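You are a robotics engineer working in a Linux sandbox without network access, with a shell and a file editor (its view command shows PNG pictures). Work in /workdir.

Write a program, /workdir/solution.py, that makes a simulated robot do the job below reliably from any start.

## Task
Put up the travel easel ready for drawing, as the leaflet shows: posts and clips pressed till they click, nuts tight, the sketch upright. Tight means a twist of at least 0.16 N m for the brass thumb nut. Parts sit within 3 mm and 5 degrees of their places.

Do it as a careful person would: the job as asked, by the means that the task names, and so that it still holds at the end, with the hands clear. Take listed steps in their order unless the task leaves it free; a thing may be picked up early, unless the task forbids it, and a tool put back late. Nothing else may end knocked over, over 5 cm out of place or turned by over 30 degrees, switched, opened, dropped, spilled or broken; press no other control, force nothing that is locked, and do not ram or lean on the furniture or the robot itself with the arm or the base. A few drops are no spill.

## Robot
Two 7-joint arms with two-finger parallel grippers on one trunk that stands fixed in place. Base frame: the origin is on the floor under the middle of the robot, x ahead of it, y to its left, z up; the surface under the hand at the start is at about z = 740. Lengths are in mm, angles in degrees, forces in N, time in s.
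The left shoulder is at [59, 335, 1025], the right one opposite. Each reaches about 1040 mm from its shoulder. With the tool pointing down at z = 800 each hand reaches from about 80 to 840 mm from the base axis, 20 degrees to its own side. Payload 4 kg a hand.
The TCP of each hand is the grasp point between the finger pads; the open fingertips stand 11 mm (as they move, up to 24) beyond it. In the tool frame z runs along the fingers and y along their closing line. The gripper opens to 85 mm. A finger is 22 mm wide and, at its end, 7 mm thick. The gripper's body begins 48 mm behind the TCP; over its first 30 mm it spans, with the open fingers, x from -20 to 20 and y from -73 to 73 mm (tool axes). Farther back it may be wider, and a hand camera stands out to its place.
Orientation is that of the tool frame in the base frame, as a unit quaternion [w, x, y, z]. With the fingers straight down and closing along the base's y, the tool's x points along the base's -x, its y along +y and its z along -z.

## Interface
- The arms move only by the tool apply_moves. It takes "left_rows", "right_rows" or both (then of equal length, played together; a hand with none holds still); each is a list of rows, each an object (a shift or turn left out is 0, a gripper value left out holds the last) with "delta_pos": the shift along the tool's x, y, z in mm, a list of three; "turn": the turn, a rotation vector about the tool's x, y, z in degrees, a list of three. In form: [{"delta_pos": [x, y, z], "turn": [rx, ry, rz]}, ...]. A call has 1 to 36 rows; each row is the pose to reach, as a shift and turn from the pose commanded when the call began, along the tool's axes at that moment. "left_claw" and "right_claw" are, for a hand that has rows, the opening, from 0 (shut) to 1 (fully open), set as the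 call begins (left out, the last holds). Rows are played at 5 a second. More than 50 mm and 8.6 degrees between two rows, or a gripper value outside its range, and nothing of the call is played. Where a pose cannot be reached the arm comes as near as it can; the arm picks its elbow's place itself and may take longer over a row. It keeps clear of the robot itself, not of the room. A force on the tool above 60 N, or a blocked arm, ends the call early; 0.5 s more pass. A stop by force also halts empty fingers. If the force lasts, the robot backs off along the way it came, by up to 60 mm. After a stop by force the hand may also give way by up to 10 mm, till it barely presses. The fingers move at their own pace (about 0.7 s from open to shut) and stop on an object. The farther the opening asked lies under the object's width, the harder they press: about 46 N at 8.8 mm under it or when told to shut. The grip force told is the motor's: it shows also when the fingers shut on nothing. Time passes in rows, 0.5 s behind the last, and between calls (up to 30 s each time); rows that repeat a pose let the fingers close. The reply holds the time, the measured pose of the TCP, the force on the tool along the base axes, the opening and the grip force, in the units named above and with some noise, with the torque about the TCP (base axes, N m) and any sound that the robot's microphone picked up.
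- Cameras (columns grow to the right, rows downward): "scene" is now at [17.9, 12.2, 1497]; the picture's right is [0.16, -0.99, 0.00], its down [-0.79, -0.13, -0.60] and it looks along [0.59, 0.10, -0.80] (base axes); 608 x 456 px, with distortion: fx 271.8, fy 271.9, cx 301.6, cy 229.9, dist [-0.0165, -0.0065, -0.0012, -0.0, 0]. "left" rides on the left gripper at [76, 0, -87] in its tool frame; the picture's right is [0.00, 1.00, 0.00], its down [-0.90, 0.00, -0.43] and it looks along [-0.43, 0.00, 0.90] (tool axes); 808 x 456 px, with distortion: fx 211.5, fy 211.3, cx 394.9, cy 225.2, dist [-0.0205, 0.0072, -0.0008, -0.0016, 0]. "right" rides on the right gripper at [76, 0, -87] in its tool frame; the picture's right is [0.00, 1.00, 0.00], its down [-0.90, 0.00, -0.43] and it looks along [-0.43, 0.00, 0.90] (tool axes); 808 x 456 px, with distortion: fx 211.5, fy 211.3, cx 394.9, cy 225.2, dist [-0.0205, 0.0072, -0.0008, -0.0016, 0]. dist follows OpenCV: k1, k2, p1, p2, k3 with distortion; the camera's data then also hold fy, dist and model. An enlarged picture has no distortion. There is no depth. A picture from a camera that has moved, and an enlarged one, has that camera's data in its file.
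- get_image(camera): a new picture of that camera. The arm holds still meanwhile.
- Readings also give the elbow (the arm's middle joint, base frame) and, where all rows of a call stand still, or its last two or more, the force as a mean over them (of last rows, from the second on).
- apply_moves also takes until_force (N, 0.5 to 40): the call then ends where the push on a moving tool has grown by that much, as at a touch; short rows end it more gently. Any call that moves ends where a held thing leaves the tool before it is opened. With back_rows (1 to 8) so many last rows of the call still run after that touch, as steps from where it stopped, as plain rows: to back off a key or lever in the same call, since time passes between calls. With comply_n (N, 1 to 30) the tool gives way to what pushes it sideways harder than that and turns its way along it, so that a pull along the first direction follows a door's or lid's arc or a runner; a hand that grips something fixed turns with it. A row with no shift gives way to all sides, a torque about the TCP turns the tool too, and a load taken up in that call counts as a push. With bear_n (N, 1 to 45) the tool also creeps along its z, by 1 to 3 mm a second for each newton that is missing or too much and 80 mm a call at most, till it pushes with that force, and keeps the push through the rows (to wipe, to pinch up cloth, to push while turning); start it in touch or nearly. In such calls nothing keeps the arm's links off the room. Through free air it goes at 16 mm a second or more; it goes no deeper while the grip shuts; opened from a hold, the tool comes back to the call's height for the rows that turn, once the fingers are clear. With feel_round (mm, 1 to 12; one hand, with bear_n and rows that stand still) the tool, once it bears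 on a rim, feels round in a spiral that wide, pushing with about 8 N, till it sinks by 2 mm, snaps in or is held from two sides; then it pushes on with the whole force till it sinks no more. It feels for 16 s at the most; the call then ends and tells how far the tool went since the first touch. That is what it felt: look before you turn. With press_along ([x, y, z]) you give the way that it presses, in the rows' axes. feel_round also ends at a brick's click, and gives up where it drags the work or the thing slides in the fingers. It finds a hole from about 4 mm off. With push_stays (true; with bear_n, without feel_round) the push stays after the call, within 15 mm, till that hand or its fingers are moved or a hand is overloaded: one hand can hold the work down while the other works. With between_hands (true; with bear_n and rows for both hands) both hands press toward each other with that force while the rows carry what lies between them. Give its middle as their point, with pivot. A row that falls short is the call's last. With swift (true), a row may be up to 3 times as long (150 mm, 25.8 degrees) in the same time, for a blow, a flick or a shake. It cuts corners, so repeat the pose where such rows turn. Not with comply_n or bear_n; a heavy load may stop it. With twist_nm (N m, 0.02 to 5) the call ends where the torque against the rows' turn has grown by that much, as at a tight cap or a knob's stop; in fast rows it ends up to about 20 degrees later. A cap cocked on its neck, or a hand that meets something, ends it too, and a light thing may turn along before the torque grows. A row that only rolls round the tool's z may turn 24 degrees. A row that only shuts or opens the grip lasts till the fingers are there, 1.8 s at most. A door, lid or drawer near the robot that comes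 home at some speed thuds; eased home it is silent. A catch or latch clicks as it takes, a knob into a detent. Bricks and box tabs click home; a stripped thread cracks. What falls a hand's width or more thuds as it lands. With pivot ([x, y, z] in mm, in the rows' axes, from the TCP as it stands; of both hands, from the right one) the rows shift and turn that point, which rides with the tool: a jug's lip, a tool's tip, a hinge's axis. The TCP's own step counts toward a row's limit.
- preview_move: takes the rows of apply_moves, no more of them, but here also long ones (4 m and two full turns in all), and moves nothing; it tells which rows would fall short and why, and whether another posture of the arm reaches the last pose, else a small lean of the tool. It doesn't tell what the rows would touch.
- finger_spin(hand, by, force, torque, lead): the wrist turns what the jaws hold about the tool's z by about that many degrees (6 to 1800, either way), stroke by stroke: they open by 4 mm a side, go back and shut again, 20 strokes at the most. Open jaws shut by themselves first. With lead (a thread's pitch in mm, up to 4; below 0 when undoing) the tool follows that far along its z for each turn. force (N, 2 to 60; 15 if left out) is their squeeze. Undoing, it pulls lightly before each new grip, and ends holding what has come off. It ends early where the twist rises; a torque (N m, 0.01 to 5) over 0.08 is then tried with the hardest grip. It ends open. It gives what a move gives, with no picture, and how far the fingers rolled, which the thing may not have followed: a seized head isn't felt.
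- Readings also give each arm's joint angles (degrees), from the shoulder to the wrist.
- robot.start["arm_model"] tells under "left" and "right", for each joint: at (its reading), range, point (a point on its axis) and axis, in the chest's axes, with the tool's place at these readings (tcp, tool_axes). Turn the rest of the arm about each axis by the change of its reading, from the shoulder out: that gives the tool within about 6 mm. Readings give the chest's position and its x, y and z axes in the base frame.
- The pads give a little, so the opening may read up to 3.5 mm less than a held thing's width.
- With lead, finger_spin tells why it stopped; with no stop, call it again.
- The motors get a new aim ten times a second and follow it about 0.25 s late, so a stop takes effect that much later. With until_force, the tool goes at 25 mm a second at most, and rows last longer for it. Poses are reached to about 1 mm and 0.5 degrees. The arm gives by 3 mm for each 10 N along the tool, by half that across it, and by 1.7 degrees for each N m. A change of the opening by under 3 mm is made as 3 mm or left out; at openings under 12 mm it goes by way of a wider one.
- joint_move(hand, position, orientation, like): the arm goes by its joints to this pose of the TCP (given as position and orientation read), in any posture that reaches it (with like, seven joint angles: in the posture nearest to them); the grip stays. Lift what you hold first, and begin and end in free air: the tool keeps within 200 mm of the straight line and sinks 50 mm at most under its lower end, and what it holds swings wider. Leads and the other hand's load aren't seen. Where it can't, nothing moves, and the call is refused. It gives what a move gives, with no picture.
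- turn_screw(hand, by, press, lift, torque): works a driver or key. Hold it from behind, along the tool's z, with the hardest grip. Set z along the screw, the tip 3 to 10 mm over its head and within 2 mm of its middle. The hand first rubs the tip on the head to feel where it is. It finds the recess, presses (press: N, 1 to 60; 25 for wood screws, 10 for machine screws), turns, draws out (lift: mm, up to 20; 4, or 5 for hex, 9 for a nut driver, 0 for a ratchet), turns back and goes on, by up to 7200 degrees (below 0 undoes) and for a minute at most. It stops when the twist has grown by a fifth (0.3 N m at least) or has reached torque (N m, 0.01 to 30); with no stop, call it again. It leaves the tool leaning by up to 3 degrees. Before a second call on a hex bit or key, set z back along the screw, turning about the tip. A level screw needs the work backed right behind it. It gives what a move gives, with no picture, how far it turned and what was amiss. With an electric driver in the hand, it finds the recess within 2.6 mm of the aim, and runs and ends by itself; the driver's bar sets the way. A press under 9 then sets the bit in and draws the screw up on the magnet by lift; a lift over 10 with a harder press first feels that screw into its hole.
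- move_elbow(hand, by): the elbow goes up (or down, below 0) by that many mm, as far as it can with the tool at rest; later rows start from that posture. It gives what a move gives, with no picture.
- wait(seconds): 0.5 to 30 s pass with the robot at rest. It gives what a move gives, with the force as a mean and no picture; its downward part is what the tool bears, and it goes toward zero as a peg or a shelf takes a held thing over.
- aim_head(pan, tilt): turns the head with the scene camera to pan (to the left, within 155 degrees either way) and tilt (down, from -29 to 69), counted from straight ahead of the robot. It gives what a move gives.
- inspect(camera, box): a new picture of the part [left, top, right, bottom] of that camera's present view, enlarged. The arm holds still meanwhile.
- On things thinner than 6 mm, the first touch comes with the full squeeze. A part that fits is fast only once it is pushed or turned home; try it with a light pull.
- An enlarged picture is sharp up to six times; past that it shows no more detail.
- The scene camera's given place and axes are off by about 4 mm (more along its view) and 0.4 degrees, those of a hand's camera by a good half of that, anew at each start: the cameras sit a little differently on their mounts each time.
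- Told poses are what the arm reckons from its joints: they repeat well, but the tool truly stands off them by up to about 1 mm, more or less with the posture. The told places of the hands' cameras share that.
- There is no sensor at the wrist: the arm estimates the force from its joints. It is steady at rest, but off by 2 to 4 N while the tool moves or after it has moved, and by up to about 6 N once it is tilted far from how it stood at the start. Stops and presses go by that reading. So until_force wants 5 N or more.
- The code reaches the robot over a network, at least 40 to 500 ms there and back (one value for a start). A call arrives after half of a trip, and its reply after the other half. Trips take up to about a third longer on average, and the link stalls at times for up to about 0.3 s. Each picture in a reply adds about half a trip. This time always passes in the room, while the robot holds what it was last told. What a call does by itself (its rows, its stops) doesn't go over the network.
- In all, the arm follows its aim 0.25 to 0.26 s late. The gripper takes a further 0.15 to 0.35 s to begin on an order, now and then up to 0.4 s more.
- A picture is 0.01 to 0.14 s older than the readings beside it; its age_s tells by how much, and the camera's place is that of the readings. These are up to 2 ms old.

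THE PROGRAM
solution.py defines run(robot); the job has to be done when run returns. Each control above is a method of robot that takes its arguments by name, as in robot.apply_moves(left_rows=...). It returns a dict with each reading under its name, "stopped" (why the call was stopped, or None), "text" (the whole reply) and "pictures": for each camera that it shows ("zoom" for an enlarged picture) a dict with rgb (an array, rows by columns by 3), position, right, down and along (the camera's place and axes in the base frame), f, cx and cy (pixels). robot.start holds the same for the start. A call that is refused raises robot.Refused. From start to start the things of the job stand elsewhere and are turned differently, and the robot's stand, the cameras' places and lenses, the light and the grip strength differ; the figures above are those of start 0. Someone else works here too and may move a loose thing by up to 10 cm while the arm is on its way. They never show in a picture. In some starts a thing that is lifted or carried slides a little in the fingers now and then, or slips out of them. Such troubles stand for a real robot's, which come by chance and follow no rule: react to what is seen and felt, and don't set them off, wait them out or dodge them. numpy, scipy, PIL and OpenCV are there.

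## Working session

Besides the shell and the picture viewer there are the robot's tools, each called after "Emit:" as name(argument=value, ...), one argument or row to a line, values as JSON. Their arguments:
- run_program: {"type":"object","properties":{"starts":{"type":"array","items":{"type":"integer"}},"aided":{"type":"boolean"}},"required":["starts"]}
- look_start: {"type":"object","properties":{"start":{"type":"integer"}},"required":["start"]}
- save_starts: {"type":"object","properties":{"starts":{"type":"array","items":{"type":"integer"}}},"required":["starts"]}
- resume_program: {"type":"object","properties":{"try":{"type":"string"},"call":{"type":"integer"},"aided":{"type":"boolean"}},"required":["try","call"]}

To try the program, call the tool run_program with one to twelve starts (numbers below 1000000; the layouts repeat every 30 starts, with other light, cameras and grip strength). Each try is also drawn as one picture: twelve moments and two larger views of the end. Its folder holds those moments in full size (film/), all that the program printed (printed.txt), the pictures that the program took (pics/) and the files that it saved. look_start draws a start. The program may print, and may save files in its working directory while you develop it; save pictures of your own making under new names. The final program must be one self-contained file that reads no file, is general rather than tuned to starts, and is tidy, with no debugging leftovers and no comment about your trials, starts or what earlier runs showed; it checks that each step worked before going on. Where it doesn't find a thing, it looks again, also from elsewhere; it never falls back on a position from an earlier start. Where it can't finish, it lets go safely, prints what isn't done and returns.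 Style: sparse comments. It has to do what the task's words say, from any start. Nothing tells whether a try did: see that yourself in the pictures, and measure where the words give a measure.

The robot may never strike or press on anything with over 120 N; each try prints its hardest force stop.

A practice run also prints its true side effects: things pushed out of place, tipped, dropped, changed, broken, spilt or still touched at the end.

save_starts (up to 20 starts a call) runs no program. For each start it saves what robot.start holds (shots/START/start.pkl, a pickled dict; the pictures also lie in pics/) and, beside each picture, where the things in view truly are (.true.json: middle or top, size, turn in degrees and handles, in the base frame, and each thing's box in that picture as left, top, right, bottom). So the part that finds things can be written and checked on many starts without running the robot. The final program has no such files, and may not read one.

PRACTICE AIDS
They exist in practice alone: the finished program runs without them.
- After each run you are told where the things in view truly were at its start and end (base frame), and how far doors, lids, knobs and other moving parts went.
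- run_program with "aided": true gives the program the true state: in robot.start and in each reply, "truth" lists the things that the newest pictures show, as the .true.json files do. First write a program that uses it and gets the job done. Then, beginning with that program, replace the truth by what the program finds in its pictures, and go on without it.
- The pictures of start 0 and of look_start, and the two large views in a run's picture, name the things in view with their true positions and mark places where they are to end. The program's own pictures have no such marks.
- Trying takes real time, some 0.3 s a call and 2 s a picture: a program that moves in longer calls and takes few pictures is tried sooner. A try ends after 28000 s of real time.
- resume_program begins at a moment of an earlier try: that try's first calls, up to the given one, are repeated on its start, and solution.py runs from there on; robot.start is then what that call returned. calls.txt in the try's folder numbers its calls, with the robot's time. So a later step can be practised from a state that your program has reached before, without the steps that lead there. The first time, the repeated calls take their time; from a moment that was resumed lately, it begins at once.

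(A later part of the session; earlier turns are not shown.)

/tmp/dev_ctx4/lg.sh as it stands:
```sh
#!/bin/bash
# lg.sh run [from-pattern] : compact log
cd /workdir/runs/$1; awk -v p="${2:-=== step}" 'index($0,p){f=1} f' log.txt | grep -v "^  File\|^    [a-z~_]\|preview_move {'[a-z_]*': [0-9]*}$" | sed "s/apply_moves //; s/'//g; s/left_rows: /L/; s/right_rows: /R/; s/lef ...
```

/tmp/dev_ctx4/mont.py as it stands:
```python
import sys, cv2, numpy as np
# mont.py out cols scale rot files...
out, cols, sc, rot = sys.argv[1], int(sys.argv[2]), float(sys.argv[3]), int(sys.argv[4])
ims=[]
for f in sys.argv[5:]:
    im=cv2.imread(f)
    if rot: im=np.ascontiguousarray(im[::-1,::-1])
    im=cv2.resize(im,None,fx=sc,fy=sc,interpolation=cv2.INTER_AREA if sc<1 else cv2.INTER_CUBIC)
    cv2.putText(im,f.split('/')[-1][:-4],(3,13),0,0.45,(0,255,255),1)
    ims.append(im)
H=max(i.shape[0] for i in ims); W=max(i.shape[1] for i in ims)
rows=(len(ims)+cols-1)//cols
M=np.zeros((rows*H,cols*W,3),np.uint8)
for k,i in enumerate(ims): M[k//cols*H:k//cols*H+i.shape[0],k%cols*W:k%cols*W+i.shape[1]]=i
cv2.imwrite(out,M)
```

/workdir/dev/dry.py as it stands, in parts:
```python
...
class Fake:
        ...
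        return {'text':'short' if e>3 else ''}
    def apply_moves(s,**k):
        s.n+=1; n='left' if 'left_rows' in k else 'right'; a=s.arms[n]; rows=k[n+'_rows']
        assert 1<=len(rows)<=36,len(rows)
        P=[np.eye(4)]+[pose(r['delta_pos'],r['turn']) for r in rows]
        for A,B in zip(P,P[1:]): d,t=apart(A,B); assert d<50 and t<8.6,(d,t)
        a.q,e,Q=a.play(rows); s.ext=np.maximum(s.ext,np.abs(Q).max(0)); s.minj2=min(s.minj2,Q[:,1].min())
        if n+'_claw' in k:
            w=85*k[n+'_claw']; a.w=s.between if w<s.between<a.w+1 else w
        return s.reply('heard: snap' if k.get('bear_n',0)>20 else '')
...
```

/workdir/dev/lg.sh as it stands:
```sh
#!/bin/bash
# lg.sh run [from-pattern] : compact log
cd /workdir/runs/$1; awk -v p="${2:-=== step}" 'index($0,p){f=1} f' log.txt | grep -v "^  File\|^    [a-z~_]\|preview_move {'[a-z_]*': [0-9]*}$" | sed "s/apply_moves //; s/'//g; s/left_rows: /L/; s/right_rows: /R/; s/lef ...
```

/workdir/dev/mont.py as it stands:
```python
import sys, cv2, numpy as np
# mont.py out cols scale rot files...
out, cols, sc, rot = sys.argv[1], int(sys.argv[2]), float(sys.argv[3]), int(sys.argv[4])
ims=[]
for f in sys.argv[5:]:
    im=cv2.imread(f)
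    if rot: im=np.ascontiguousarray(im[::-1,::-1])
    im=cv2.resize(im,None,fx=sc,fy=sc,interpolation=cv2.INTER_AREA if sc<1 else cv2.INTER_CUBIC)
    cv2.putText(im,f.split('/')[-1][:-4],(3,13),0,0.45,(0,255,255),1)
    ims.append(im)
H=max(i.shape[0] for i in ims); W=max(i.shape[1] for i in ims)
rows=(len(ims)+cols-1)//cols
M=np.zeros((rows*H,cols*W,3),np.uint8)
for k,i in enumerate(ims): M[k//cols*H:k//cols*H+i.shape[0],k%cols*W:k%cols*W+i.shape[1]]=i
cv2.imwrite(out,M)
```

Emit:
run_program(
  starts=[30,9,11,24],
)

```text
start 30: the program ran to its end; ended at 269 s after 165 calls; force stops 0; side effects: none; picture: runs/021_start30/film.png
truly, at the start (base frame, mm): travel easel base middle [603.0, 119.0, 751.0], turned -97.0 degrees; easel cross rail middle [567.0, 327.0, 746.0], turned -1.0 degrees; sloping easel arm middle [392.0, -270.0, 762.0], turned 171.0 degrees; sloping easel arm middle [564.0, -154.0, 762.0], turned -91.0 degrees; easel ledge middle [553.0, 392.0, 752.0], turned 3.0 degrees; notched plywood board middle [518.0, 534.0, 824.0], turned -6.0 degrees; spiral drawing pad middle [512.0, 480.0, 820.0], turned -6.0 degrees; green drafting pencil middle [439.0, 185.0, 756.0], turned -84.0 degrees; blue gum eraser middle [705.0, -315.0, 753.0], turned -159.0 degrees; sealed sepia bottle middle [493.0, -360.0, 776.0], turned 12.0 degrees; short easel post middle [507.0, -276.0, 750.0], turned 178.0 degrees; short easel post middle [437.0, 12.0, 750.0], turned 104.0 degrees; tall easel post middle [556.0, -215.0, 804.0], turned 0.0 degrees; tall easel post middle [604.0, -215.0, 804.0], turned -90.0 degrees; brass thumb nut middle [430.0, -136.0, 746.0], turned 179.0 degrees; brass thumb nut middle [449.0, -60.0, 746.0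], turned -145.0 degrees
truly, at the end (base frame, mm): travel easel base middle [603.0, 118.0, 751.0], turned -97.0 degrees; easel cross rail middle [567.0, 327.0, 746.0], turned -1.0 degrees; sloping easel arm middle [392.0, -270.0, 762.0], turned 171.0 degrees; sloping easel arm middle [564.0, -154.0, 762.0], turned -91.0 degrees; easel ledge middle [553.0, 392.0, 752.0], turned 3.0 degrees; notched plywood board middle [518.0, 534.0, 824.0], turned -6.0 degrees; spiral drawing pad middle [512.0, 480.0, 820.0], turned -6.0 degrees; green drafting pencil middle [439.0, 185.0, 756.0], turned -84.0 degrees; blue gum eraser middle [705.0, -315.0, 753.0], turned -159.0 degrees; sealed sepia bottle middle [493.0, -360.0, 776.0], turned 12.0 degrees; short easel post middle [526.0, 48.0, 774.0], turned -97.0 degrees; short easel post middle [553.0, 276.0, 774.0], turned -96.0 degrees; tall easel post middle [688.0, 260.0, 806.0], turned -97.0 degrees; tall easel post middle [661.0, 32.0, 806.0], turned -97.0 degrees; brass thumb nut middle [430.0, -136.0, 746.0], turned 179.0 degrees; brass thumb nut middle [449.0, -60.0, 746.0], turned -145.0 degrees
the left short post: the short post did not come between the fingers
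the rail: the rail cannot be gripped
the rail: the rail cannot be gripped
the rail: the rail cannot be gripped
the rail: the rail cannot be gripped
the rail: the rail cannot be gripped
the rail: the rail cannot be gripped
the rail: the rail cannot be gripped
the rail: the rail cannot be gripped
Not done: the rail, the left arm, the right arm, the ledge, the left nut, the right nut, the board, the pad, the left clip, the right clip, the eraser, the bottle, the pencil.
on easel: 4, calls 165, real 257 s

start 9: the program ran to its end; ended at 1089 s after 430 calls; force stops 0; side effects: none; picture: runs/021_start9/film.png
truly, at the start (base frame, mm): travel easel base middle [564.0, -39.0, 751.0], turned -80.0 degrees; easel cross rail middle [520.0, 175.0, 746.0], turned 0.0 degrees; sloping easel arm middle [528.0, -250.0, 762.0], turned -90.0 degrees; sloping easel arm middle [477.0, -483.0, 762.0], turned -110.0 degrees; easel ledge middle [610.0, 235.0, 752.0], turned 1.0 degrees; notched plywood board middle [470.0, 402.0, 824.0], turned 5.0 degrees; spiral drawing pad middle [474.0, 348.0, 820.0], turned 5.0 degrees; green drafting pencil middle [361.0, -12.0, 756.0], turned -125.0 degrees; blue gum eraser middle [332.0, -436.0, 753.0], turned -91.0 degrees; sealed sepia bottle middle [330.0, -313.0, 776.0], turned -106.0 degrees; short easel post middle [417.0, -288.0, 750.0], turned 116.0 degrees; short easel post middle [647.0, -311.0, 750.0], turned 173.0 degrees; tall easel post middle [506.0, -365.0, 804.0], turned 0.0 degrees; tall easel post middle [554.0, -365.0, 804.0], turned -90.0 degrees; brass thumb nut middle [302.0, -117.0, 746.0], turned -142.0 degrees; brass thumb nut middle [376.0, -247.0, 746.0], turned -105.0 degrees
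truly, at the end (base frame, mm): travel easel base middle [550.0, -43.0, 751.0], turned -80.0 degrees; easel cross rail middle [611.0, 4.0, 798.0], turned 100.0 degrees; sloping easel arm middle [557.0, -122.0, 845.0], turned -80.0 degrees; sloping easel arm middle [518.0, 105.0, 845.0], turned -80.0 degrees; easel ledge middle [471.0, -20.0, 820.0], turned -80.0 degrees; notched plywood board middle [565.0, -4.0, 850.0], turned -80.0 degrees; spiral drawing pad middle [556.0, -5.0, 859.0], turned -80.0 degrees; green drafting pencil middle [456.0, -25.0, 824.0], turned -80.0 degrees; blue gum eraser middle [560.0, -185.0, 763.0], turned -170.0 degrees; sealed sepia bottle middle [510.0, -194.0, 784.0], turned -60.0 degrees; short easel post middle [457.0, 94.0, 774.0], turned -80.0 degrees; short easel post middle [497.0, -132.0, 774.0], turned -80.0 degrees; tall easel post middle [591.0, 118.0, 806.0], turned -80.0 degrees; tall easel post middle [631.0, -109.0, 806.0], turned -80.0 degrees; brass thumb nut middle [447.0, 93.0, 832.0], turned -83.0 degrees; brass thumb nut middle [487.0, -134.0, 832.0], turned -59.0 degrees
the rail: the rail cannot be gripped
the right clip: it is not fast
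The easel is ready.
on easel: 17, calls 430, real 1378 s

start 11: the program ran to its end; ended at 1181 s after 459 calls; force stops 0; side effects: none; picture: runs/021_start11/film.png
truly, at the start (base frame, mm): travel easel base middle [552.0, 45.0, 751.0], turned -89.0 degrees; easel cross rail middle [480.0, 272.0, 746.0], turned 2.0 degrees; sloping easel arm middle [373.0, 113.0, 762.0], turned 3.0 degrees; sloping easel arm middle [559.0, -181.0, 762.0], turned -94.0 degrees; easel ledge middle [515.0, 338.0, 752.0], turned 2.0 degrees; notched plywood board middle [483.0, 505.0, 824.0], turned 28.0 degrees; spiral drawing pad middle [507.0, 456.0, 820.0], turned 28.0 degrees; green drafting pencil middle [425.0, 29.0, 756.0], turned -89.0 degrees; blue gum eraser middle [541.0, -378.0, 753.0], turned 105.0 degrees; sealed sepia bottle middle [701.0, -55.0, 776.0], turned -91.0 degrees; short easel post middle [823.0, -130.0, 750.0], turned -70.0 degrees; short easel post middle [780.0, -182.0, 750.0], turned -73.0 degrees; tall easel post middle [534.0, -275.0, 804.0], turned -5.0 degrees; tall easel post middle [582.0, -279.0, 804.0], turned -95.0 degrees; brass thumb nut middle [634.0, -345.0, 746.0], turned -154.0 degrees; brass thumb nut middle [693.0, 117.0, 746.0], turned 56.0 degrees
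truly, at the end (base frame, mm): travel easel base middle [544.0, 46.0, 751.0], turned -89.0 degrees; easel cross rail middle [611.0, 82.0, 798.0], turned -89.0 degrees; sloping easel arm middle [535.0, 197.0, 845.0], turned -89.0 degrees; sloping easel arm middle [538.0, -33.0, 845.0], turned -89.0 degrees; easel ledge middle [468.0, 81.0, 820.0], turned -89.0 degrees; notched plywood board middle [564.0, 82.0, 850.0], turned -89.0 degrees; spiral drawing pad middle [555.0, 83.0, 859.0], turned -89.0 degrees; green drafting pencil middle [454.0, 79.0, 824.0], turned -89.0 degrees; blue gum eraser middle [531.0, -96.0, 763.0], turned -179.0 degrees; sealed sepia bottle middle [480.0, -96.0, 784.0], turned 89.0 degrees; short easel post middle [477.0, -34.0, 774.0], turned -89.0 degrees; tall easel post middle [609.0, 198.0, 806.0], turned -89.0 degrees; tall easel post middle [613.0, -32.0, 806.0], turned -89.0 degrees; brass thumb nut middle [463.0, 196.0, 832.0], turned -43.0 degrees; brass thumb nut middle [467.0, -34.0, 832.0], turned 112.0 degrees; black board clip middle [614.0, 148.0, 883.0], turned 91.0 degrees
the bottle: it is not in its place
The easel is ready.
on easel: 17, calls 459, real 1348 s

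start 24: the program ran to its end; ended at 1162 s after 459 calls; force stops 0; side effects: none; picture: runs/021_start24/film.png
truly, at the start (base frame, mm): travel easel base middle [420.0, 9.0, 751.0], turned -90.0 degrees; easel cross rail middle [450.0, 226.0, 746.0], turned 6.0 degrees; sloping easel arm middle [401.0, -194.0, 762.0], turned -87.0 degrees; sloping easel arm middle [447.0, -248.0, 762.0], turned -90.0 degrees; easel ledge middle [428.0, 294.0, 752.0], turned 0.0 degrees; notched plywood board middle [515.0, 430.0, 824.0], turned -20.0 degrees; spiral drawing pad middle [496.0, 379.0, 820.0], turned -20.0 degrees; green drafting pencil middle [266.0, 41.0, 756.0], turned -104.0 degrees; blue gum eraser middle [505.0, -467.0, 753.0], turned 95.0 degrees; sealed sepia bottle middle [418.0, -470.0, 776.0], turned 7.0 degrees; short easel post middle [253.0, -85.0, 750.0], turned -18.0 degrees; short easel post middle [577.0, -87.0, 750.0], turned -97.0 degrees; tall easel post middle [431.0, -344.0, 804.0], turned 12.0 degrees; tall easel post middle [478.0, -334.0, 804.0], turned -78.0 degrees; brass thumb nut middle [576.0, 48.0, 746.0], turned -171.0 degrees; brass thumb nut middle [563.0, -172.0, 746.0], turned -63.0 degrees
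truly, at the end (base frame, mm): travel easel base middle [412.0, 12.0, 751.0], turned -88.0 degrees; easel cross rail middle [479.0, 50.0, 798.0], turned 92.0 degrees; sloping easel arm middle [408.0, -67.0, 845.0], turned -88.0 degrees; sloping easel arm middle [400.0, 163.0, 845.0], turned -88.0 degrees; easel ledge middle [336.0, 45.0, 820.0], turned -88.0 degrees; notched plywood board middle [432.0, 48.0, 850.0], turned -88.0 degrees; spiral drawing pad middle [423.0, 53.0, 859.0], turned -88.0 degrees; green drafting pencil middle [321.0, 48.0, 824.0], turned -88.0 degrees; blue gum eraser middle [402.0, -130.0, 763.0], turned -178.0 degrees; sealed sepia bottle middle [350.0, -131.0, 784.0], turned -20.0 degrees; short easel post middle [347.0, -69.0, 774.0], turned -88.0 degrees; short easel post middle [339.0, 161.0, 774.0], turned -88.0 degrees; tall easel post middle [483.0, -65.0, 806.0], turned -88.0 degrees; tall easel post middle [475.0, 165.0, 806.0], turned -88.0 degrees; brass thumb nut middle [329.0, 161.0, 832.0], turned 124.0 degrees; brass thumb nut middle [337.0, -70.0, 832.0], turned -45.0 degrees
the rail: the rail did not come between the fingers
the pad: it is not in its place
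The easel is ready.
on easel: 17, calls 459, real 1446 s
```

```bash
cd /workdir/runs; ls 021_start9 | grep -v "^look\|^v0\|^state"; tail -5 021_start9/printed.txt | cut -c1-300; ls 021_start9/film; cd ../dev; ./lg.sh 021_start9 "> fasten_clip" 210 | grep -v "fits\|^> " | head -48 | sed 's/ j\[[-0-9,]*\]//; s/ w[0-9.]* g[0-9.]*//; s/press_along: [^]]*]//'
```

```text
calls.txt
film
film.png
log.txt
pics
printed.txt
solution.py
the rail: the rail cannot be gripped
the right clip: it is not fast
The easel is ready.
on easel: 17, calls 430, real 1378 s
00_0s.png
01_51s.png
02_83s.png
03_111s.png
04_139s.png
05_177s.png
06_239s.png
07_296s.png
08_419s.png
09_689s.png
10_900s.png
11_1089s.png
   #276 {L5, claw: 0.0} t828 p[648.7,78.4,949.6] F[0.5,-1.0,-0.4]
   #278 {R21, claw: 0.0} t833 p[432.6,40.9,863.8] F[0.3,-1.0,1.4]
   #279 {R5} t835 p[432.7,40.8,826.8] F[0.5,-1.6,1.8]
   #280 {R2} t836 p[437.1,41.7,829.4] F[-1.8,-2.6,-0.1]
   #281 {L5} t838 p[654.4,80.1,915.0] F[-0.5,-0.9,-0.5]
   #282 {L10, until_force: 7} t839 p[645.1,78.6,911.0] F[-1.8,-0.9,-0.4] STOP stopped in row 6 (left hand): the force on the tool changed by as much as was asked; the comman
     feel left 9.5
   #283 {L6, bear_n: 13.2, } t841 p[636.9,78.0,908.3] F[11.9,0.7,3.6]
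   #284 {L6, bear_n: 21.2, } t843 p[633.5,79.4,908.3] F[18.3,1.5,6.9]
   #285 {L6, bear_n: 29.2, } t845 p[629.2,79.6,908.6] F[24.2,3.3,10.8] | heard: snap
   #286 {L6, bear_n: 1.0, } t847 p[633.9,77.4,906.1] F[1.6,-0.4,1.9]
   #287 {L2} t848 p[638.5,77.1,907.2] F[0.3,-2.2,-2.0]
   #288 {L2} t848 p[641.8,78.1,909.3] F[-1.4,-1.8,-1.7]
   #289 {L6} t850 p[628.4,75.8,978.0] F[-0.1,1.1,-0.4]
   #290 {R2} t851 p[429.6,40.1,826.5] F[0.9,-2.8,-0.1]
   #291 {R2} t852 p[426.8,41.0,825.3] F[0.6,-2.1,-0.2]
   #292 {R6} t854 p[426.8,41.6,895.4] F[0.8,-2.2,-1.3]
   #294 {R20, claw: 1.0} t859 p[401.6,-570.6,1030.3] F[0.0,-0.6,-0.1]
   #295 {L1, claw: 1.0} t860 p[628.6,75.9,977.6] F[-1.4,1.6,0.0]
     easel [555.1  -1.7 740. ] r[  0.    0.  -78.8]
     check the left clip off 1.8 [ 0.9 -0.7  1.4 -0.9 -0.1 -0.1] 0.98 0.96
=== step 13 the right clip call 296 real 1103
   plan clip at [ 355. -370.  765.] cost 10.0 0.4s [(0, 210, R, 30, 3.1, 2.9), (210, 2, R, 75, 0.3, 0.2)]
   #298 {L16, claw: 1.0} t866 p[400.0,569.5,1030.9] F[0.8,-0.3,-0.6]
   #299 joint_move {hand: left, position: [400.0, 570.0, 1030.0], orientation: [0.0, 1.0, 0.08, -0.0], like: [-35, 20, 0, 88, 0, 72, 26]} t868 p[399.8,569.7,1030.0] F[0.3,0.7,-1.0] j[-35,16,1,91,0,73
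   #301 {R10, claw: 1.0} t871 p[376.5,-416.6,841.0] F[-0.3,-2.4,0.7]
   #303 {R5, claw: 0.59} t872 p[366.5,-400.9,808.4] F[0.6,-2.4,1.7]
   #304 {R13, until_force: 9} t876 p[360.8,-387.5,780.8] F[0.1,-1.2,1.3]
     feel left 0.6
   #305 {R1, claw: 0.0} t878 p[360.9,-387.6,780.9] F[0.0,-1.2,1.2]
   #306 {R5} t880 p[360.5,-387.5,815.8] F[0.6,-2.4,-0.8]
     took True [-6.2  0.1 22.1] r[-47.1 -46.8  80.9]
   #308 {R21} t885 p[477.1,29.5,955.7] F[1.4,-2.7,-0.7]
   #309 {R12} t889 p[531.8,218.9,777.1] F[2.1,-1.6,1.2]
     held [-6.2 -0.  21.2] r[-47.8 -47.5  80.6]
   #311 {R2} t890 p[530.7,220.5,772.0] F[2.2,-1.3,0.7]
   #312 {R8, until_force: 6} t892 p[531.5,220.1,762.0] F[2.1,-1.7,2.2]
     feel left -0.1
   #313 {R1, claw: 0.59} t894 p[531.5,220.0,761.9] F[2.2,-2.0,1.9]
   #314 {R6} t895 p[467.1,219.6,789.3] F[5.3,-2.2,0.2]
   plan clip at [549. 220. 750.] cost 0.5 0.1s [(0, 2, R, 75, 0.3, 0.2)]
   #316 {R21, claw: 1.0} t900 p[504.5,219.5,836.5] F[2.4,-2.4,0.1]
   #317 {R8, claw: 1.0} t902 p[514.9,220.6,836.8] F[2.2,-2.7,-0.3]
   #319 {R5, claw: 0.59} t904 p[528.3,220.9,801.4] F[-0.2,-1.6,0.6]
   #320 {R13, until_force: 9} t908 p[540.1,221.1,771.9] F[0.0,-2.1,-0.3]
     feel left 0.3
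   #321 {R1, claw: 0.0} t909 p[540.3,221.3,771.6] F[1.0,-1.4,0.1]
   #322 {R5} t911 p[540.0,222.1,806.6] F[1.2,-2.2,-2.1]
```

```bash
cd /workdir/dev; ./lg.sh 021_start30 "=== step 4" 210 | head -12; for r in 30 9 11 24; do echo == $r; grep -h "check .* off\|^!" ../runs/021_start$r/log.txt | grep -v "^! put" | sed 's/ *check the //; s/\[.*\]//' | tr '\n' ';' | cut -c1-1100; echo; done
```

```text
=== step 4 the rail call 114 real 228
> put the rail
   plan rail at [565. 317. 740.] cost inf 0.1s []
> find_lost 
> send_home right
   #116 {R17, claw: 1.0} t241 p[399.5,-569.3,1030.9] F[-0.9,-0.5,-1.3] w85.2 g0.0 j[-48,17,-17,90,5,73,21]
   #117 aim_head {pan: 4, tilt: 53}
   plan rail at [565. 317. 740.] cost inf 0.1s []
> find_lost 
   #124 aim_head {pan: 4, tilt: 53}
   plan rail at [565. 317. 740.] cost inf 0.1s []
> find_lost 
== 30
left tall post off 0.3  0.98 0.98;right tall post off 0.4  0.99 0.99;! take: the short post did not come between the fingers;left short post off 0.2  0.95 0.98;right short post off 0.2  0.85 0.96;

== 9
left tall post off 0.7  0.99 1.0;right tall post off 0.2  0.94 0.99;left short post off 0.3  0.98 0.99;right short post off 0.2  0.9 0.98;rail off 0.8  1.0 0.99;left arm off 0.6  1.0 0.94;right arm off 0.8  1.0 0.94;ledge off 1.3  0.99 0.99;left nut off 0.7  0.93 0.58;right nut off 0.9  0.92 0.48;board off 0.5  0.8 1.0;pad off 0.9  0.98 0.84;left clip off 1.8  0.98 0.96;right clip off 1.2  0.95 0.9;right clip off 1.2  0.92 0.9;right clip off 0.6  0.96 0.91;eraser off 0.4  0.98 0.89;bottle off 0.7  0.94 0.66;pencil off 1.3  0.9 0.81;

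== 11
left tall post off 0.2  1.0 0.98;right tall post off 0.4  0.95 0.98;left short post off 0.4  0.97 0.99;right short post off 0.4  0.92 0.99;rail off 0.4  1.0 0.99;left arm off 0.7  0.95 0.94;right arm off 0.3  1.0 0.94;ledge off 1.3  0.96 1.0;left nut off 1.0  0.96 0.96;right nut off 0.9  0.95 0.57;board off 0.7  0.78 1.0;pad off 0.9  1.0 0.81;left clip off 1.5  0.96 0.93;right clip off 0.5  0.98 0.97;eraser off 0.3  0.98 0.58;bottle off inf  0.98 0.17;bottle off 0.5  0.88 0.59;pencil off 0.6  0.91 0.75;

== 24
left tall post off 0.5  0.95 0.99;right tall post off 0.5  0.95 0.98;left short post off 0.4  0.92 1.0;right short post off 0.4  0.88 1.0;! take: the rail did not come between the fingers;rail off 0.2  1.0 0.91;left arm off 0.7  1.0 0.94;right arm off 0.2  1.0 0.9;ledge off 1.2  0.99 0.58;left nut off 1.1  0.91 0.91;right nut off 1.2  0.99 0.93;board off 0.7  0.89 0.87;pad off 4.3  0.5 0.81;pad off 1.4  0.64 0.73;left clip off 1.0  0.96 0.92;right clip off 0.9  0.92 0.91;eraser off 0.5  1.0 0.47;bottle off 0.6  0.92 0.57;pencil off 2.4  0.66 0.56;
```

```bash
cd /workdir/dev; ./lg.sh 021_start24 "=== step 11" 210 | sed '/=== step 12/q' | grep -v "^> " | sed 's/ w\([0-9.]*\) g[0-9.]*/ w\1/; s/press_along: [^]]*]//'; ls ../runs/021_start24/v02[6-9]*
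```

```text
=== step 11 the pad call 286 real 1053
   plan pad at [499. 387. 746.] cost 0.0 0.0s [(0, 1, L, 0, 0.0, 0.0)]
   #288 {L11, claw: 1.0} t878 p[497.4,383.0,962.8] F[3.2,-0.1,0.0] w84.8 j[-11,22,-5,94,2,63,24]
   #290 {L5, claw: 0.22} t880 p[499.3,376.4,924.6] F[0.6,1.0,0.9] w19.2 j[-10,25,-5,98,3,57,23]
   #291 {L13, until_force: 9} t884 p[499.8,377.6,893.2] F[0.4,0.2,1.0] w19.2 j[-10,28,-5,100,3,52,23]
     feel left 0.5
   #292 {L1, claw: 0.0} t885 p[499.8,377.6,893.2] F[0.4,0.2,1.1] w9.3 j[-10,28,-5,100,3,52,23]
   #293 {L5} t887 p[499.1,377.7,928.1] F[1.9,0.6,-1.3] w9.3 j[-10,25,-6,98,3,58,24]
     fits 0.27/0.41 0.71/0.55 0.76/0.55 0.63/0.54
     took True [ -0.3  -4.8 147.2] r[-89.9   0.2  -0.2]
   #295 {L17} t891 p[401.0,43.6,1000.1] F[0.7,0.6,-2.0] w9.0 j[19,31,-27,79,5,82,45]
     fits 0.82/0.49 1.00/0.52 1.00/0.58 1.00/0.63
     held [  4.4  -4.8 153.9] r[-89.9   2.    1.9]
     fits 0.95/0.85
     easel [418.8  43.8 739.9] r[  0.1   0.  -89.7]
   #297 {L2} t893 p[401.3,41.3,1007.0] F[1.9,0.4,-0.3] w9.0 j[21,31,-27,76,7,86,43]
     fits 1.00/0.77
     held [  4.3  -4.9 153.2] r[-89.9   2.    2. ]
     fits 0.94/0.77
     easel [418.5  44.  739.9] r[  0.1   0.  -89.6]
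   #299 {L2} t894 p[400.9,40.5,996.5] F[1.4,-0.6,-1.1] w9.0 j[21,32,-27,77,7,84,43]
   #300 {L14, until_force: 8} t898 p[400.7,40.8,975.4] F[1.2,-0.6,1.1] w9.0 j[21,33,-27,80,8,81,43]
     feel left 0.7
   #301 {L1, claw: 0.26} t899 p[401.1,41.1,975.1] F[2.2,0.0,0.9] w22.4 j[21,33,-27,80,8,81,43]
   #302 {L19, claw: 0.71} t903 p[474.5,41.8,910.4] F[0.5,0.7,0.4] w60.5 j[22,36,-22,84,17,64,41]
   #303 {L6} t905 p[474.4,38.4,981.2] F[0.3,0.5,-0.3] w60.5 j[23,33,-24,77,15,75,43]
     fits 0.88/0.88 0.88/0.88 0.41/0.81 0.88/0.88
     easel [418.4  43.9 740.1] r[ -0.    0.  -89.8]
     fits 0.88/0.88 0.88/0.88 0.41/0.81 0.88/0.88 0.51/0.82 0.51/0.82 0.98/0.83 0.96/0.76 0.50/0.81
     check the pad off 4.3 [-0.3 -1.1  0.1  0.1 -0.2  0.1] 0.5 0.81
   #306 {L7, claw: 1.0} t908 p[406.9,-1.0,1049.5] F[2.1,0.0,0.9] w85.1 j[10,27,-39,79,2,76,74]
     fits 0.92/0.76
     easel [418.6  43.8 740. ] r[  0.1   0.  -89.8]
     fits 0.92/0.76 0.64/0.73
     check the pad off 1.4 [-1.1 -0.2  1.1 -0.1  1.  -0. ] 0.64 0.73
=== step 12 the left clip call 307 real 1102
../runs/021_start24/v0266_easel.jpg
../runs/021_start24/v0273_pre.jpg
../runs/021_start24/v0280_easel.jpg
../runs/021_start24/v0286_easel.jpg
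../runs/021_start24/v0289_pre.jpg
../runs/021_start24/v0296_easel.jpg
../runs/021_start24/v0298_easel.jpg
```

```bash
cd /workdir/runs/021_start24; ls v030* ; python3 ../../dev/mont.py /tmp/a.png 2 1 0 v0289_pre.jpg v0298_easel.jpg v0304_*.jpg v0307_*.jpg
```

```text
v0304_easel.jpg
v0307_easel.jpg
```

View /tmp/a.png

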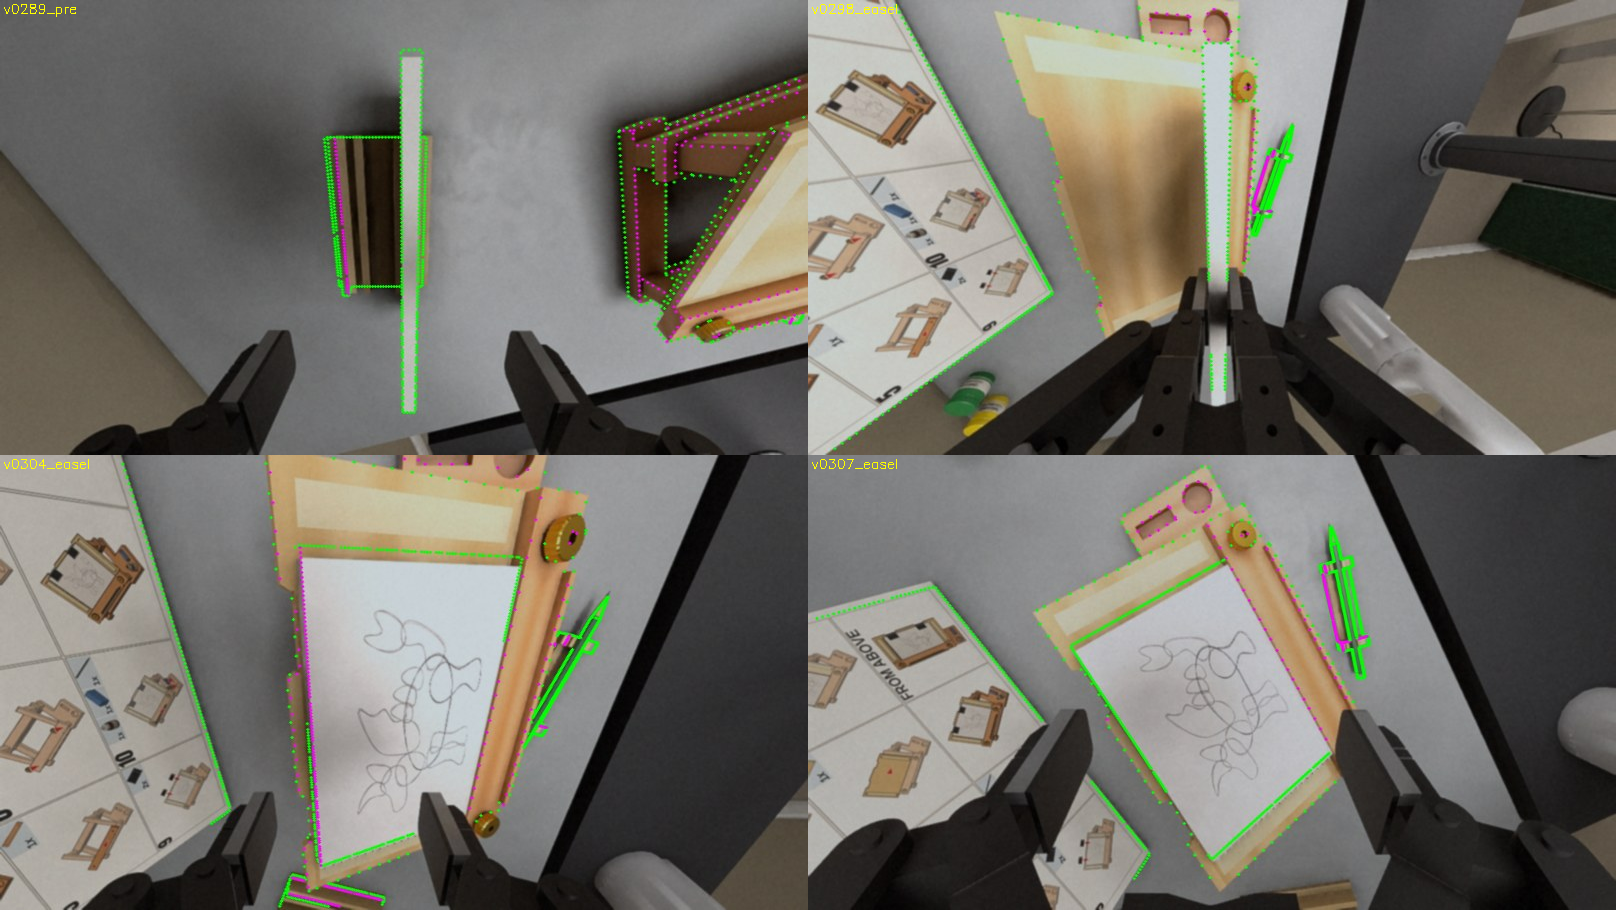

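```bash
cd /workdir/runs; for r in 019_start1 020_start0 021_start9 021_start11 021_start24; do echo == $r; awk '/=== step 10/{f=1} /=== step 12/{f=0} f' $r/log.txt | grep -A1 "plan \|fits" | grep "plan \|took\|held\|fits" | awk '/fits/{p=$0; next} {gsub(/ +/," "); gsub(/ +/," ",p); print $0, ($1=="plan"?"":p)}' | cut -c1-150; done; cd 021_start9; python3 ../../dev/mont.py /tmp/a.png 2 1 0 $(ls v02[3-6]*pre.jpg | tail -2) $(ls ../021_start11/v02[6-9]*pre.jpg | head -2); ls v02[3-6]*
```

```text
== 019_start1
 plan board at [597. 535. 746.] cost 2.0 0.1s [(0, 1, 'L', 45, 1.3, 0.7)] 
 took True [-95.5 -2.8 116.7] r[-85. -35.2 -35.2]  fits 0.79/0.88 0.79/0.89 0.63/0.87 0.68/0.88
 held [-96. -3. 116.2] r[-84.9 -35.4 -35.2]  fits 0.88/0.83 0.88/0.83 0.78/0.84 0.70/0.84
 plan pad at [591. 490. 746.] cost 0.7 0.0s [(0, 1, 'L', 30, 0.3, 0.3)] 
 took True [-62.8 -4.3 130.2] r[-87.8 -23.3 -23.6]  fits 0.89/0.47 0.63/0.47 0.64/0.47 0.86/0.47
 held [-63.3 -4.2 130.3] r[-87.9 -23.6 -23.4]  fits 1.00/0.42
 plan pad at [593. 135. 823.] cost inf 0.0s [] 
 plan pad at [593. 135. 823.] cost inf 0.0s [] 
 plan pad at [593. 135. 823.] cost inf 0.0s [] 
 plan pad at [593. 135. 823.] cost inf 0.0s [] 
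 plan pad at [593. 135. 823.] cost inf 0.0s [] 
== 020_start0
 plan board at [518. 542. 746.] cost 2.4 0.1s [(0, 1, 'L', 30, 1.1, 1.3)] 
 took True [-67.8 -2.7 137.8] r[-87.8 -23.4 -23.8]  fits 0.49/0.47 0.69/0.87 0.65/0.88 0.54/0.87
 held [-67.4 -2.9 137.8] r[-87.8 -23.5 -23.5]  fits 0.78/0.87 0.81/0.86 0.72/0.89 0.79/0.84
 plan pad at [514. 493. 746.] cost 0.9 0.0s [(0, 1, 'L', 15, 0.1, 0.8)] 
 took True [-32.6 -5.3 142.3] r[-89.1 -12. -11.7]  fits 0.34/0.05 0.79/0.39 0.49/0.37 0.56/0.40
 held [-32.6 -5.4 142.2] r[-89.1 -11.9 -11.7]  fits 0.99/0.44
== 021_start9
 plan board at [467. 407. 746.] cost 2.9 0.1s [(0, 1, 'L', 15, 2.0, 0.9)] 
 took True [-34.8 -3.5 151.5] r[-89.2 -11.6 -11.9]  fits 0.53/0.41 0.62/0.88 0.77/0.86 0.59/0.88
 held [-35.3 -3.7 150. ] r[-89.2 -11.9 -11.8]  fits 0.69/0.89 0.75/0.89 0.70/0.91 0.70/0.90
 plan pad at [471. 359. 746.] cost 1.2 0.0s [(0, 1, 'L', 15, 1.1, 0.1)] 
 took True [-32.4 -4.1 142.4] r[-89.7 -12. -11.5]  fits 0.24/0.26 0.64/0.41 0.65/0.42 0.64/0.41
 held [-22.9 -4.1 143.7] r[-89.8 -10. -9.6]  fits 0.70/0.47 1.00/0.38 0.97/0.39 1.00/0.41
== 021_start11
 plan board at [485. 506. 746.] cost 2.1 0.1s [(0, 1, 'L', 15, 1.2, 0.9)] 
 took True [-35.4 -3.1 151.3] r[-89.4 -11.6 -11.9]  fits 0.81/0.91 0.79/0.91 0.66/0.91 0.62/0.93
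 held [-35.8 -3.3 151. ] r[-89.4 -11.8 -11.8]  fits 0.78/0.87 0.72/0.89 0.77/0.88 0.63/0.86
 plan pad at [508. 463. 746.] cost 0.3 0.0s [(0, 1, 'L', 15, 0.2, 0.1)] 
 took True [-33.9 -4.2 142.3] r[-89.6 -12. -11.8]  fits 1.00/0.38
 held [-34.2 -4.3 142.1] r[-89.6 -12.1 -11.9]  fits 1.00/0.48
== 021_start24
 plan board at [516. 433. 746.] cost 1.6 0.1s [(0, 1, 'L', 0, 0.8, 0.8)] 
 took True [ -0.9 -3.9 156. ] r[-89.7 -0.1 -0.1]  fits 0.50/0.35 0.75/0.88 0.75/0.89 0.60/0.87
 held [ -2.1 -4. 156.3] r[-89.7 -0.4 -0.4]  fits 0.83/0.90 0.69/0.88 0.71/0.89 0.79/0.91
 plan pad at [499. 387. 746.] cost 0.0 0.0s [(0, 1, 'L', 0, 0.0, 0.0)] 
 took True [ -0.3 -4.8 147.2] r[-89.9 0.2 -0.2]  fits 0.27/0.41 0.71/0.55 0.76/0.55 0.63/0.54
 held [ 4.4 -4.8 153.9] r[-89.9 2. 1.9]  fits 0.82/0.49 1.00/0.52 1.00/0.58 1.00/0.63
 held [ 4.3 -4.9 153.2] r[-89.9 2. 2. ]  fits 1.00/0.77
v0234_easel.jpg
v0240_easel.jpg
v0243_pre.jpg
v0250_easel.jpg
v0256_easel.jpg
v0259_take.jpg
v0262_pre.jpg
```

View /tmp/a.png

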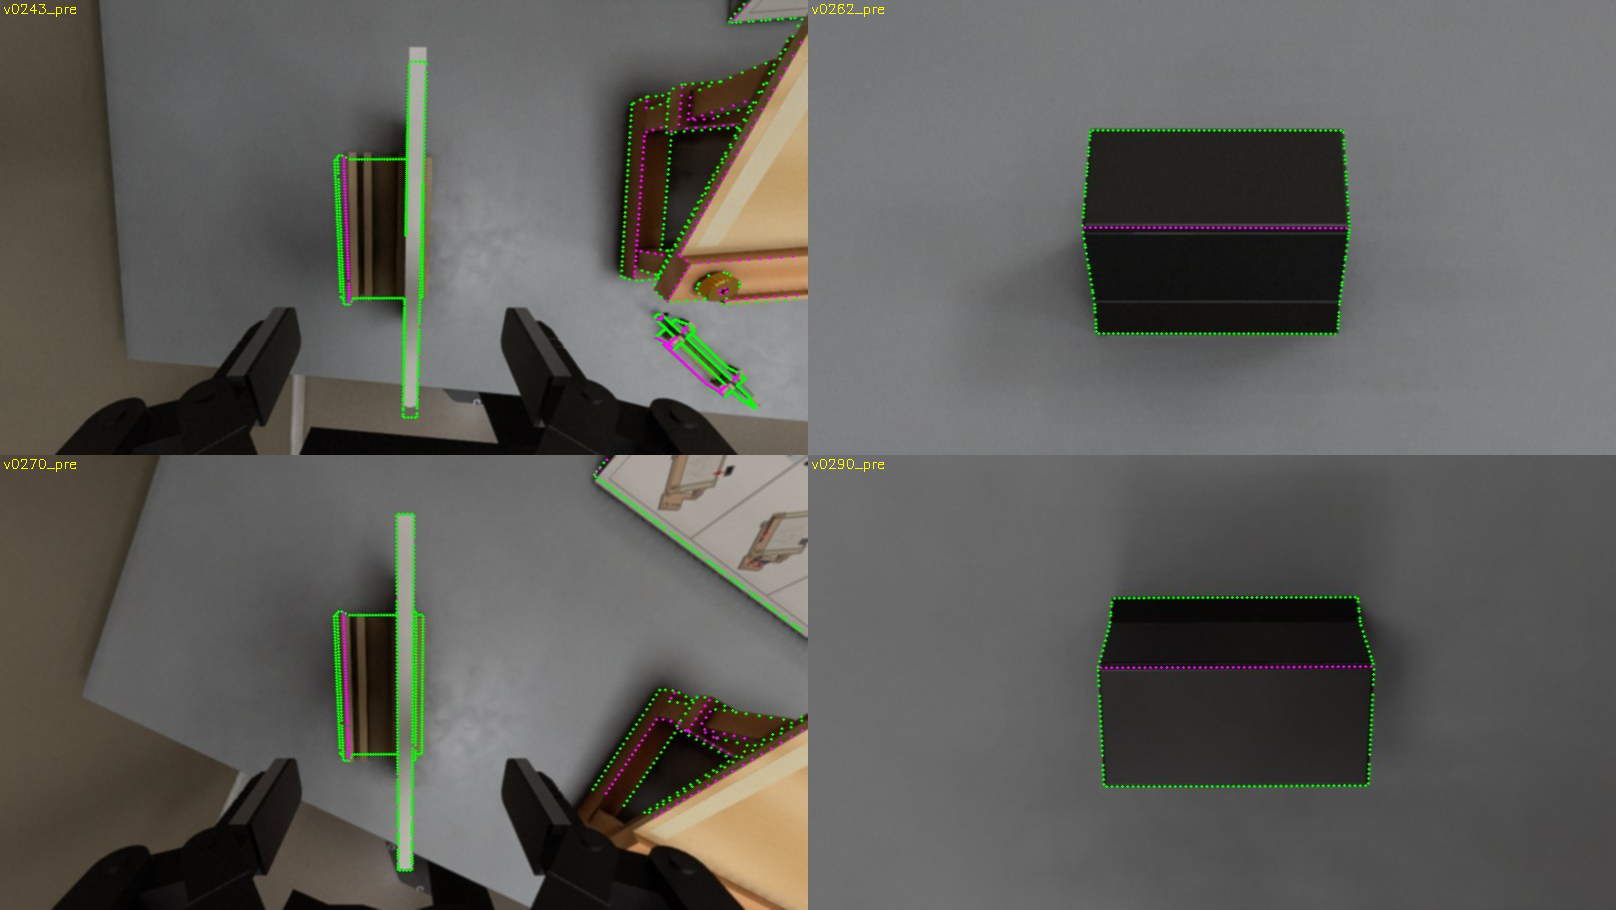

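```bash
cd /workdir/dev; awk '/=== step 13/{f=1} /=== step 14/{f=0} f' ../runs/021_start9/log.txt | grep "bear_n\|until_force\|check\|^!\|^> fas" | tail -22 | sed "s/'//g; s/apply_moves //; s/ j\[[-0-9,]*\]//; s/ w[0-9.]* g[0-9.]*//; s/press_along: [^]]*]//" | cut -c1-140; grep -h "bear_n" ../runs/021_start{11,24}/log.txt | grep snap | sed "s/'//g; s/.*bear_n/bear/; s/press_along.* F/F/; s/ w.*//" | tr '\n' ' '; sed -n '/missing/,/=== step/p' ../runs/021_start30/log.txt | tr '\n' ';' | tr -s ' '; cd ../runs/021_start30; ls v00[012]*; ls pics | head -30 | tr '\n' ' '
```

```text
   #304 {right_rows: 13, until_force: 9} t876 p[360.8,-387.5,780.8] F[0.1,-1.2,1.3]
   #312 {right_rows: 8, until_force: 6} t892 p[531.5,220.1,762.0] F[2.1,-1.7,2.2]
   #320 {right_rows: 13, until_force: 9} t908 p[540.1,221.1,771.9] F[0.0,-2.1,-0.3]
   #328 {right_rows: 14, until_force: 8} t924 p[653.4,-47.7,915.0] F[2.5,-0.6,2.3]
> fasten_clip the right clip
   #339 {right_rows: 10, until_force: 7} t941 p[665.1,-45.6,911.2] F[0.7,-1.9,0.5] STOP stopped in row 6 (right hand): the force on the tool
   #340 {right_rows: 6, bear_n: 14.13, } t943 p[655.8,-48.6,908.8] F[12.8,-0.3,2.1]
   #341 {right_rows: 6, bear_n: 30.13, } t945 p[648.6,-52.4,910.3] F[25.9,0.4,9.6]
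   #342 {right_rows: 6, bear_n: 1.63, } t946 p[653.2,-49.3,906.4] F[2.8,-3.3,0.5]
> check the right clip right
     check the right clip off 1.2 [-0.5  1.6  0.2 -1.2  0.   0.1] 0.95 0.9
> check the right clip
     check the right clip off 1.2 [-0.   1.4 -0.1 -0.1 -0.2  0.1] 0.92 0.9
> fasten_clip the right clip
   #364 {right_rows: 10, until_force: 7} t979 p[654.3,-52.1,908.8] F[1.1,-1.7,0.6] STOP stopped in row 9 (right hand): the force on the tool
   #365 {right_rows: 6, bear_n: 14.54, } t980 p[649.9,-54.5,909.2] F[13.0,0.2,2.5]
   #366 {right_rows: 6, bear_n: 22.54, } t982 p[645.9,-56.8,909.5] F[20.0,0.0,6.4]
   #367 {right_rows: 6, bear_n: 30.54, } t984 p[641.0,-59.7,910.8] F[27.4,-1.2,11.3]
   #368 {right_rows: 6, bear_n: 38.54, } t986 p[636.6,-58.0,910.9] F[31.4,1.4,14.0] | heard: snap
   #369 {right_rows: 6, bear_n: 2.04, } t988 p[642.3,-55.5,906.1] F[4.2,-2.0,5.0]
> check the right clip right
     check the right clip off 0.6 [-0.4  0.7  0.7 -0.7  0.4  0. ] 0.96 0.91
bear: 15.7, F[-2.5,2.3,16.3] bear: 16.7, F[-5.2,-4.9,17.2] bear: 25.7, F[-4.6,0.1,25.6] bear: 10.9, F[1.0,1.4,3.3] bear: 23.44, F[21.0,0.6,7.5] bear: 39.59, F[33.4,-2.5,16.7] bear: 30.0, F[-6.8,-9.3,29.5] bear: 16.8, F[-2.2,-2.9,15.5] bear: 17.5, F[-2.6,-0.6,18.3] bear: 17.4, F[-2.7,5.8,18.0] bear: 31.75, F[28.4,4.0,13.6] bear: 38.89, F[32.2,0.1,17.8] missing []; base [603. 119. 751.] -97; leaflet [838. 188. 871.] -93; rack [522. 503. 754.] -5; board [526. 533. 825.] -6; pad [520. 478. 820.] -6; holder [ 581. -208. 750.] 0; tall post [ 554. -207. 804.] 5; tall post [ 602. -207. 804.] -89; cradle [442. 194. 749.] -83; pencil [437. 187. 756.] -84; ledge [556. 392. 753.] 2; rail [566. 325. 746.] -2; arm [ 396. -265. 762.] 171; arm [ 565. -149. 762.] -93; bottle [ 492. -350. 776.] 36; eraser [ 702. -302.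 753.] 112; nut [ 433. -131. 747.] -148; nut [452. -56. 747.] -126; short post [ 508. -267. 750.] 33; short post [439. 16. 750.] 164; clip [ 724. -111. 753.] 79; clip [ 786. -198. 753.] -132;=== step 0 the left tall post call 19 real 88;v0001_stock.jpg
v0002_stock.jpg
v0019_stock.jpg
v0022_pre.jpg
v0029_easel.jpg
000_left.json 000_left.png 000_right.json 000_right.png 000_scene.json 000_scene.png 001_zoom.json 001_zoom.png 002_zoom.json 002_zoom.png 013_zoom.json 013_zoom.png 014_zoom.json 014_zoom.png 015_zoom.json 015_zoom.png 016_zoom.json 016_zoom.png 017_zoom.json 017_zoom.png 019_zoom.json 019_zoom.png 023_zoom.json 023_zoom.png 027_zoom.json 027_zoom.png 037_zoom.json 037_zoom.png 047_zoom.json 047_zoom.png 
```

```bash
cd /workdir/dev; for r in 11 24; do awk '/^> fasten_clip/{f=1} /^> check/{f=0} f' ../runs/021_start$r/log.txt | grep "bear_n\|until_force\|^> fas" | sed "s/'//g; s/apply_moves //; s/ j\[[-0-9,]*\]//; s/ w[0-9.]* g[0-9.]*//; s/STOP.*/STOP/; s/_rows: [0-9]*//; s/^ *#[0-9]*//; s/ t[0-9]*//" | cut -c1-140; done; cd ../runs/021_start11; ls film; python3 ../../dev/mont.py /tmp/a.png 2 1 0 $(ls v03[0-9]*easel.jpg | tail -4)
```

```text
> fasten_cliphe left clip
 {left, until_force: 7} p[644.5,145.8,909.2] F[6.8,-0.7,1.4]
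 {left, bear_n: 15.44, press_along: [-0.97, -0.0, 0.25]} p[642.3,147.0,909.1] F[14.3,-0.8,4.0]
 {left, bear_n: 23.44, press_along: [-0.97, 0.0, 0.23]} p[638.0,148.5,909.4] F[21.0,0.6,7.5] | heard: snap
 {left, bear_n: 2.94, press_along: [-0.98, -0.0, 0.22]} p[640.7,147.2,907.8] F[3.1,0.6,2.5]
> fasten_cliphe right clip
 {left, until_force: 7} p[644.1,18.0,909.7] F[4.1,-1.0,-0.2] STOP
 {left, bear_n: 15.59, press_along: [-0.97, 0.0, 0.26]} p[640.3,17.9,909.5] F[14.6,-3.2,2.6]
 {left, bear_n: 23.59, press_along: [-0.97, -0.0, 0.24]} p[636.0,18.4,909.8] F[21.7,-3.0,5.5]
 {left, bear_n: 31.59, press_along: [-0.97, -0.01, 0.22]} p[631.7,18.7,911.2] F[27.6,-3.1,10.8]
 {left, bear_n: 39.59, press_along: [-0.98, -0.01, 0.21]} p[628.1,18.3,913.1] F[33.4,-2.5,16.7] | heard: snap
 {left, bear_n: 3.09, press_along: [-0.98, -0.02, 0.19]} p[634.6,17.9,907.1] F[3.2,-0.5,3.4]
> fasten_cliphe left clip
 {left, until_force: 7} p[519.6,110.0,906.5] F[7.4,0.7,2.1]
 {left, bear_n: 15.75, press_along: [-0.87, 0.0, 0.49]} p[516.7,111.0,906.3] F[13.3,1.7,6.2]
 {left, bear_n: 23.75, press_along: [-0.88, -0.0, 0.48]} p[513.0,112.3,905.5] F[20.5,2.4,8.3]
 {left, bear_n: 31.75, press_along: [-0.88, -0.01, 0.47]} p[510.2,113.2,906.0] F[28.4,4.0,13.6] | heard: snap
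 {left, bear_n: 3.25, press_along: [-0.89, -0.01, 0.46]} p[513.6,110.7,904.0] F[3.0,2.3,2.5]
> fasten_cliphe right clip
 {left, until_force: 7} p[518.1,-17.2,906.9] F[2.3,1.4,1.8] STOP
 {left, bear_n: 14.89, press_along: [-0.87, -0.01, 0.49]} p[515.2,-17.4,906.6] F[12.5,-0.3,5.1]
 {left, bear_n: 22.89, press_along: [-0.88, -0.01, 0.48]} p[511.9,-17.0,906.8] F[20.7,-2.3,8.2]
 {left, bear_n: 30.89, press_along: [-0.89, -0.02, 0.46]} p[508.6,-16.1,906.3] F[27.7,-1.7,12.1]
 {left, bear_n: 38.89, press_along: [-0.89, -0.02, 0.45]} p[504.9,-14.5,906.4] F[32.2,0.1,17.8] | heard: snap
 {left, bear_n: 2.39, press_along: [-0.9, -0.03, 0.44]} p[509.9,-16.4,903.7] F[3.0,3.2,4.2]
00_0s.png
01_44s.png
02_79s.png
03_103s.png
04_147s.png
05_184s.png
06_282s.png
07_355s.png
08_624s.png
09_846s.png
10_1098s.png
11_1181s.png
```

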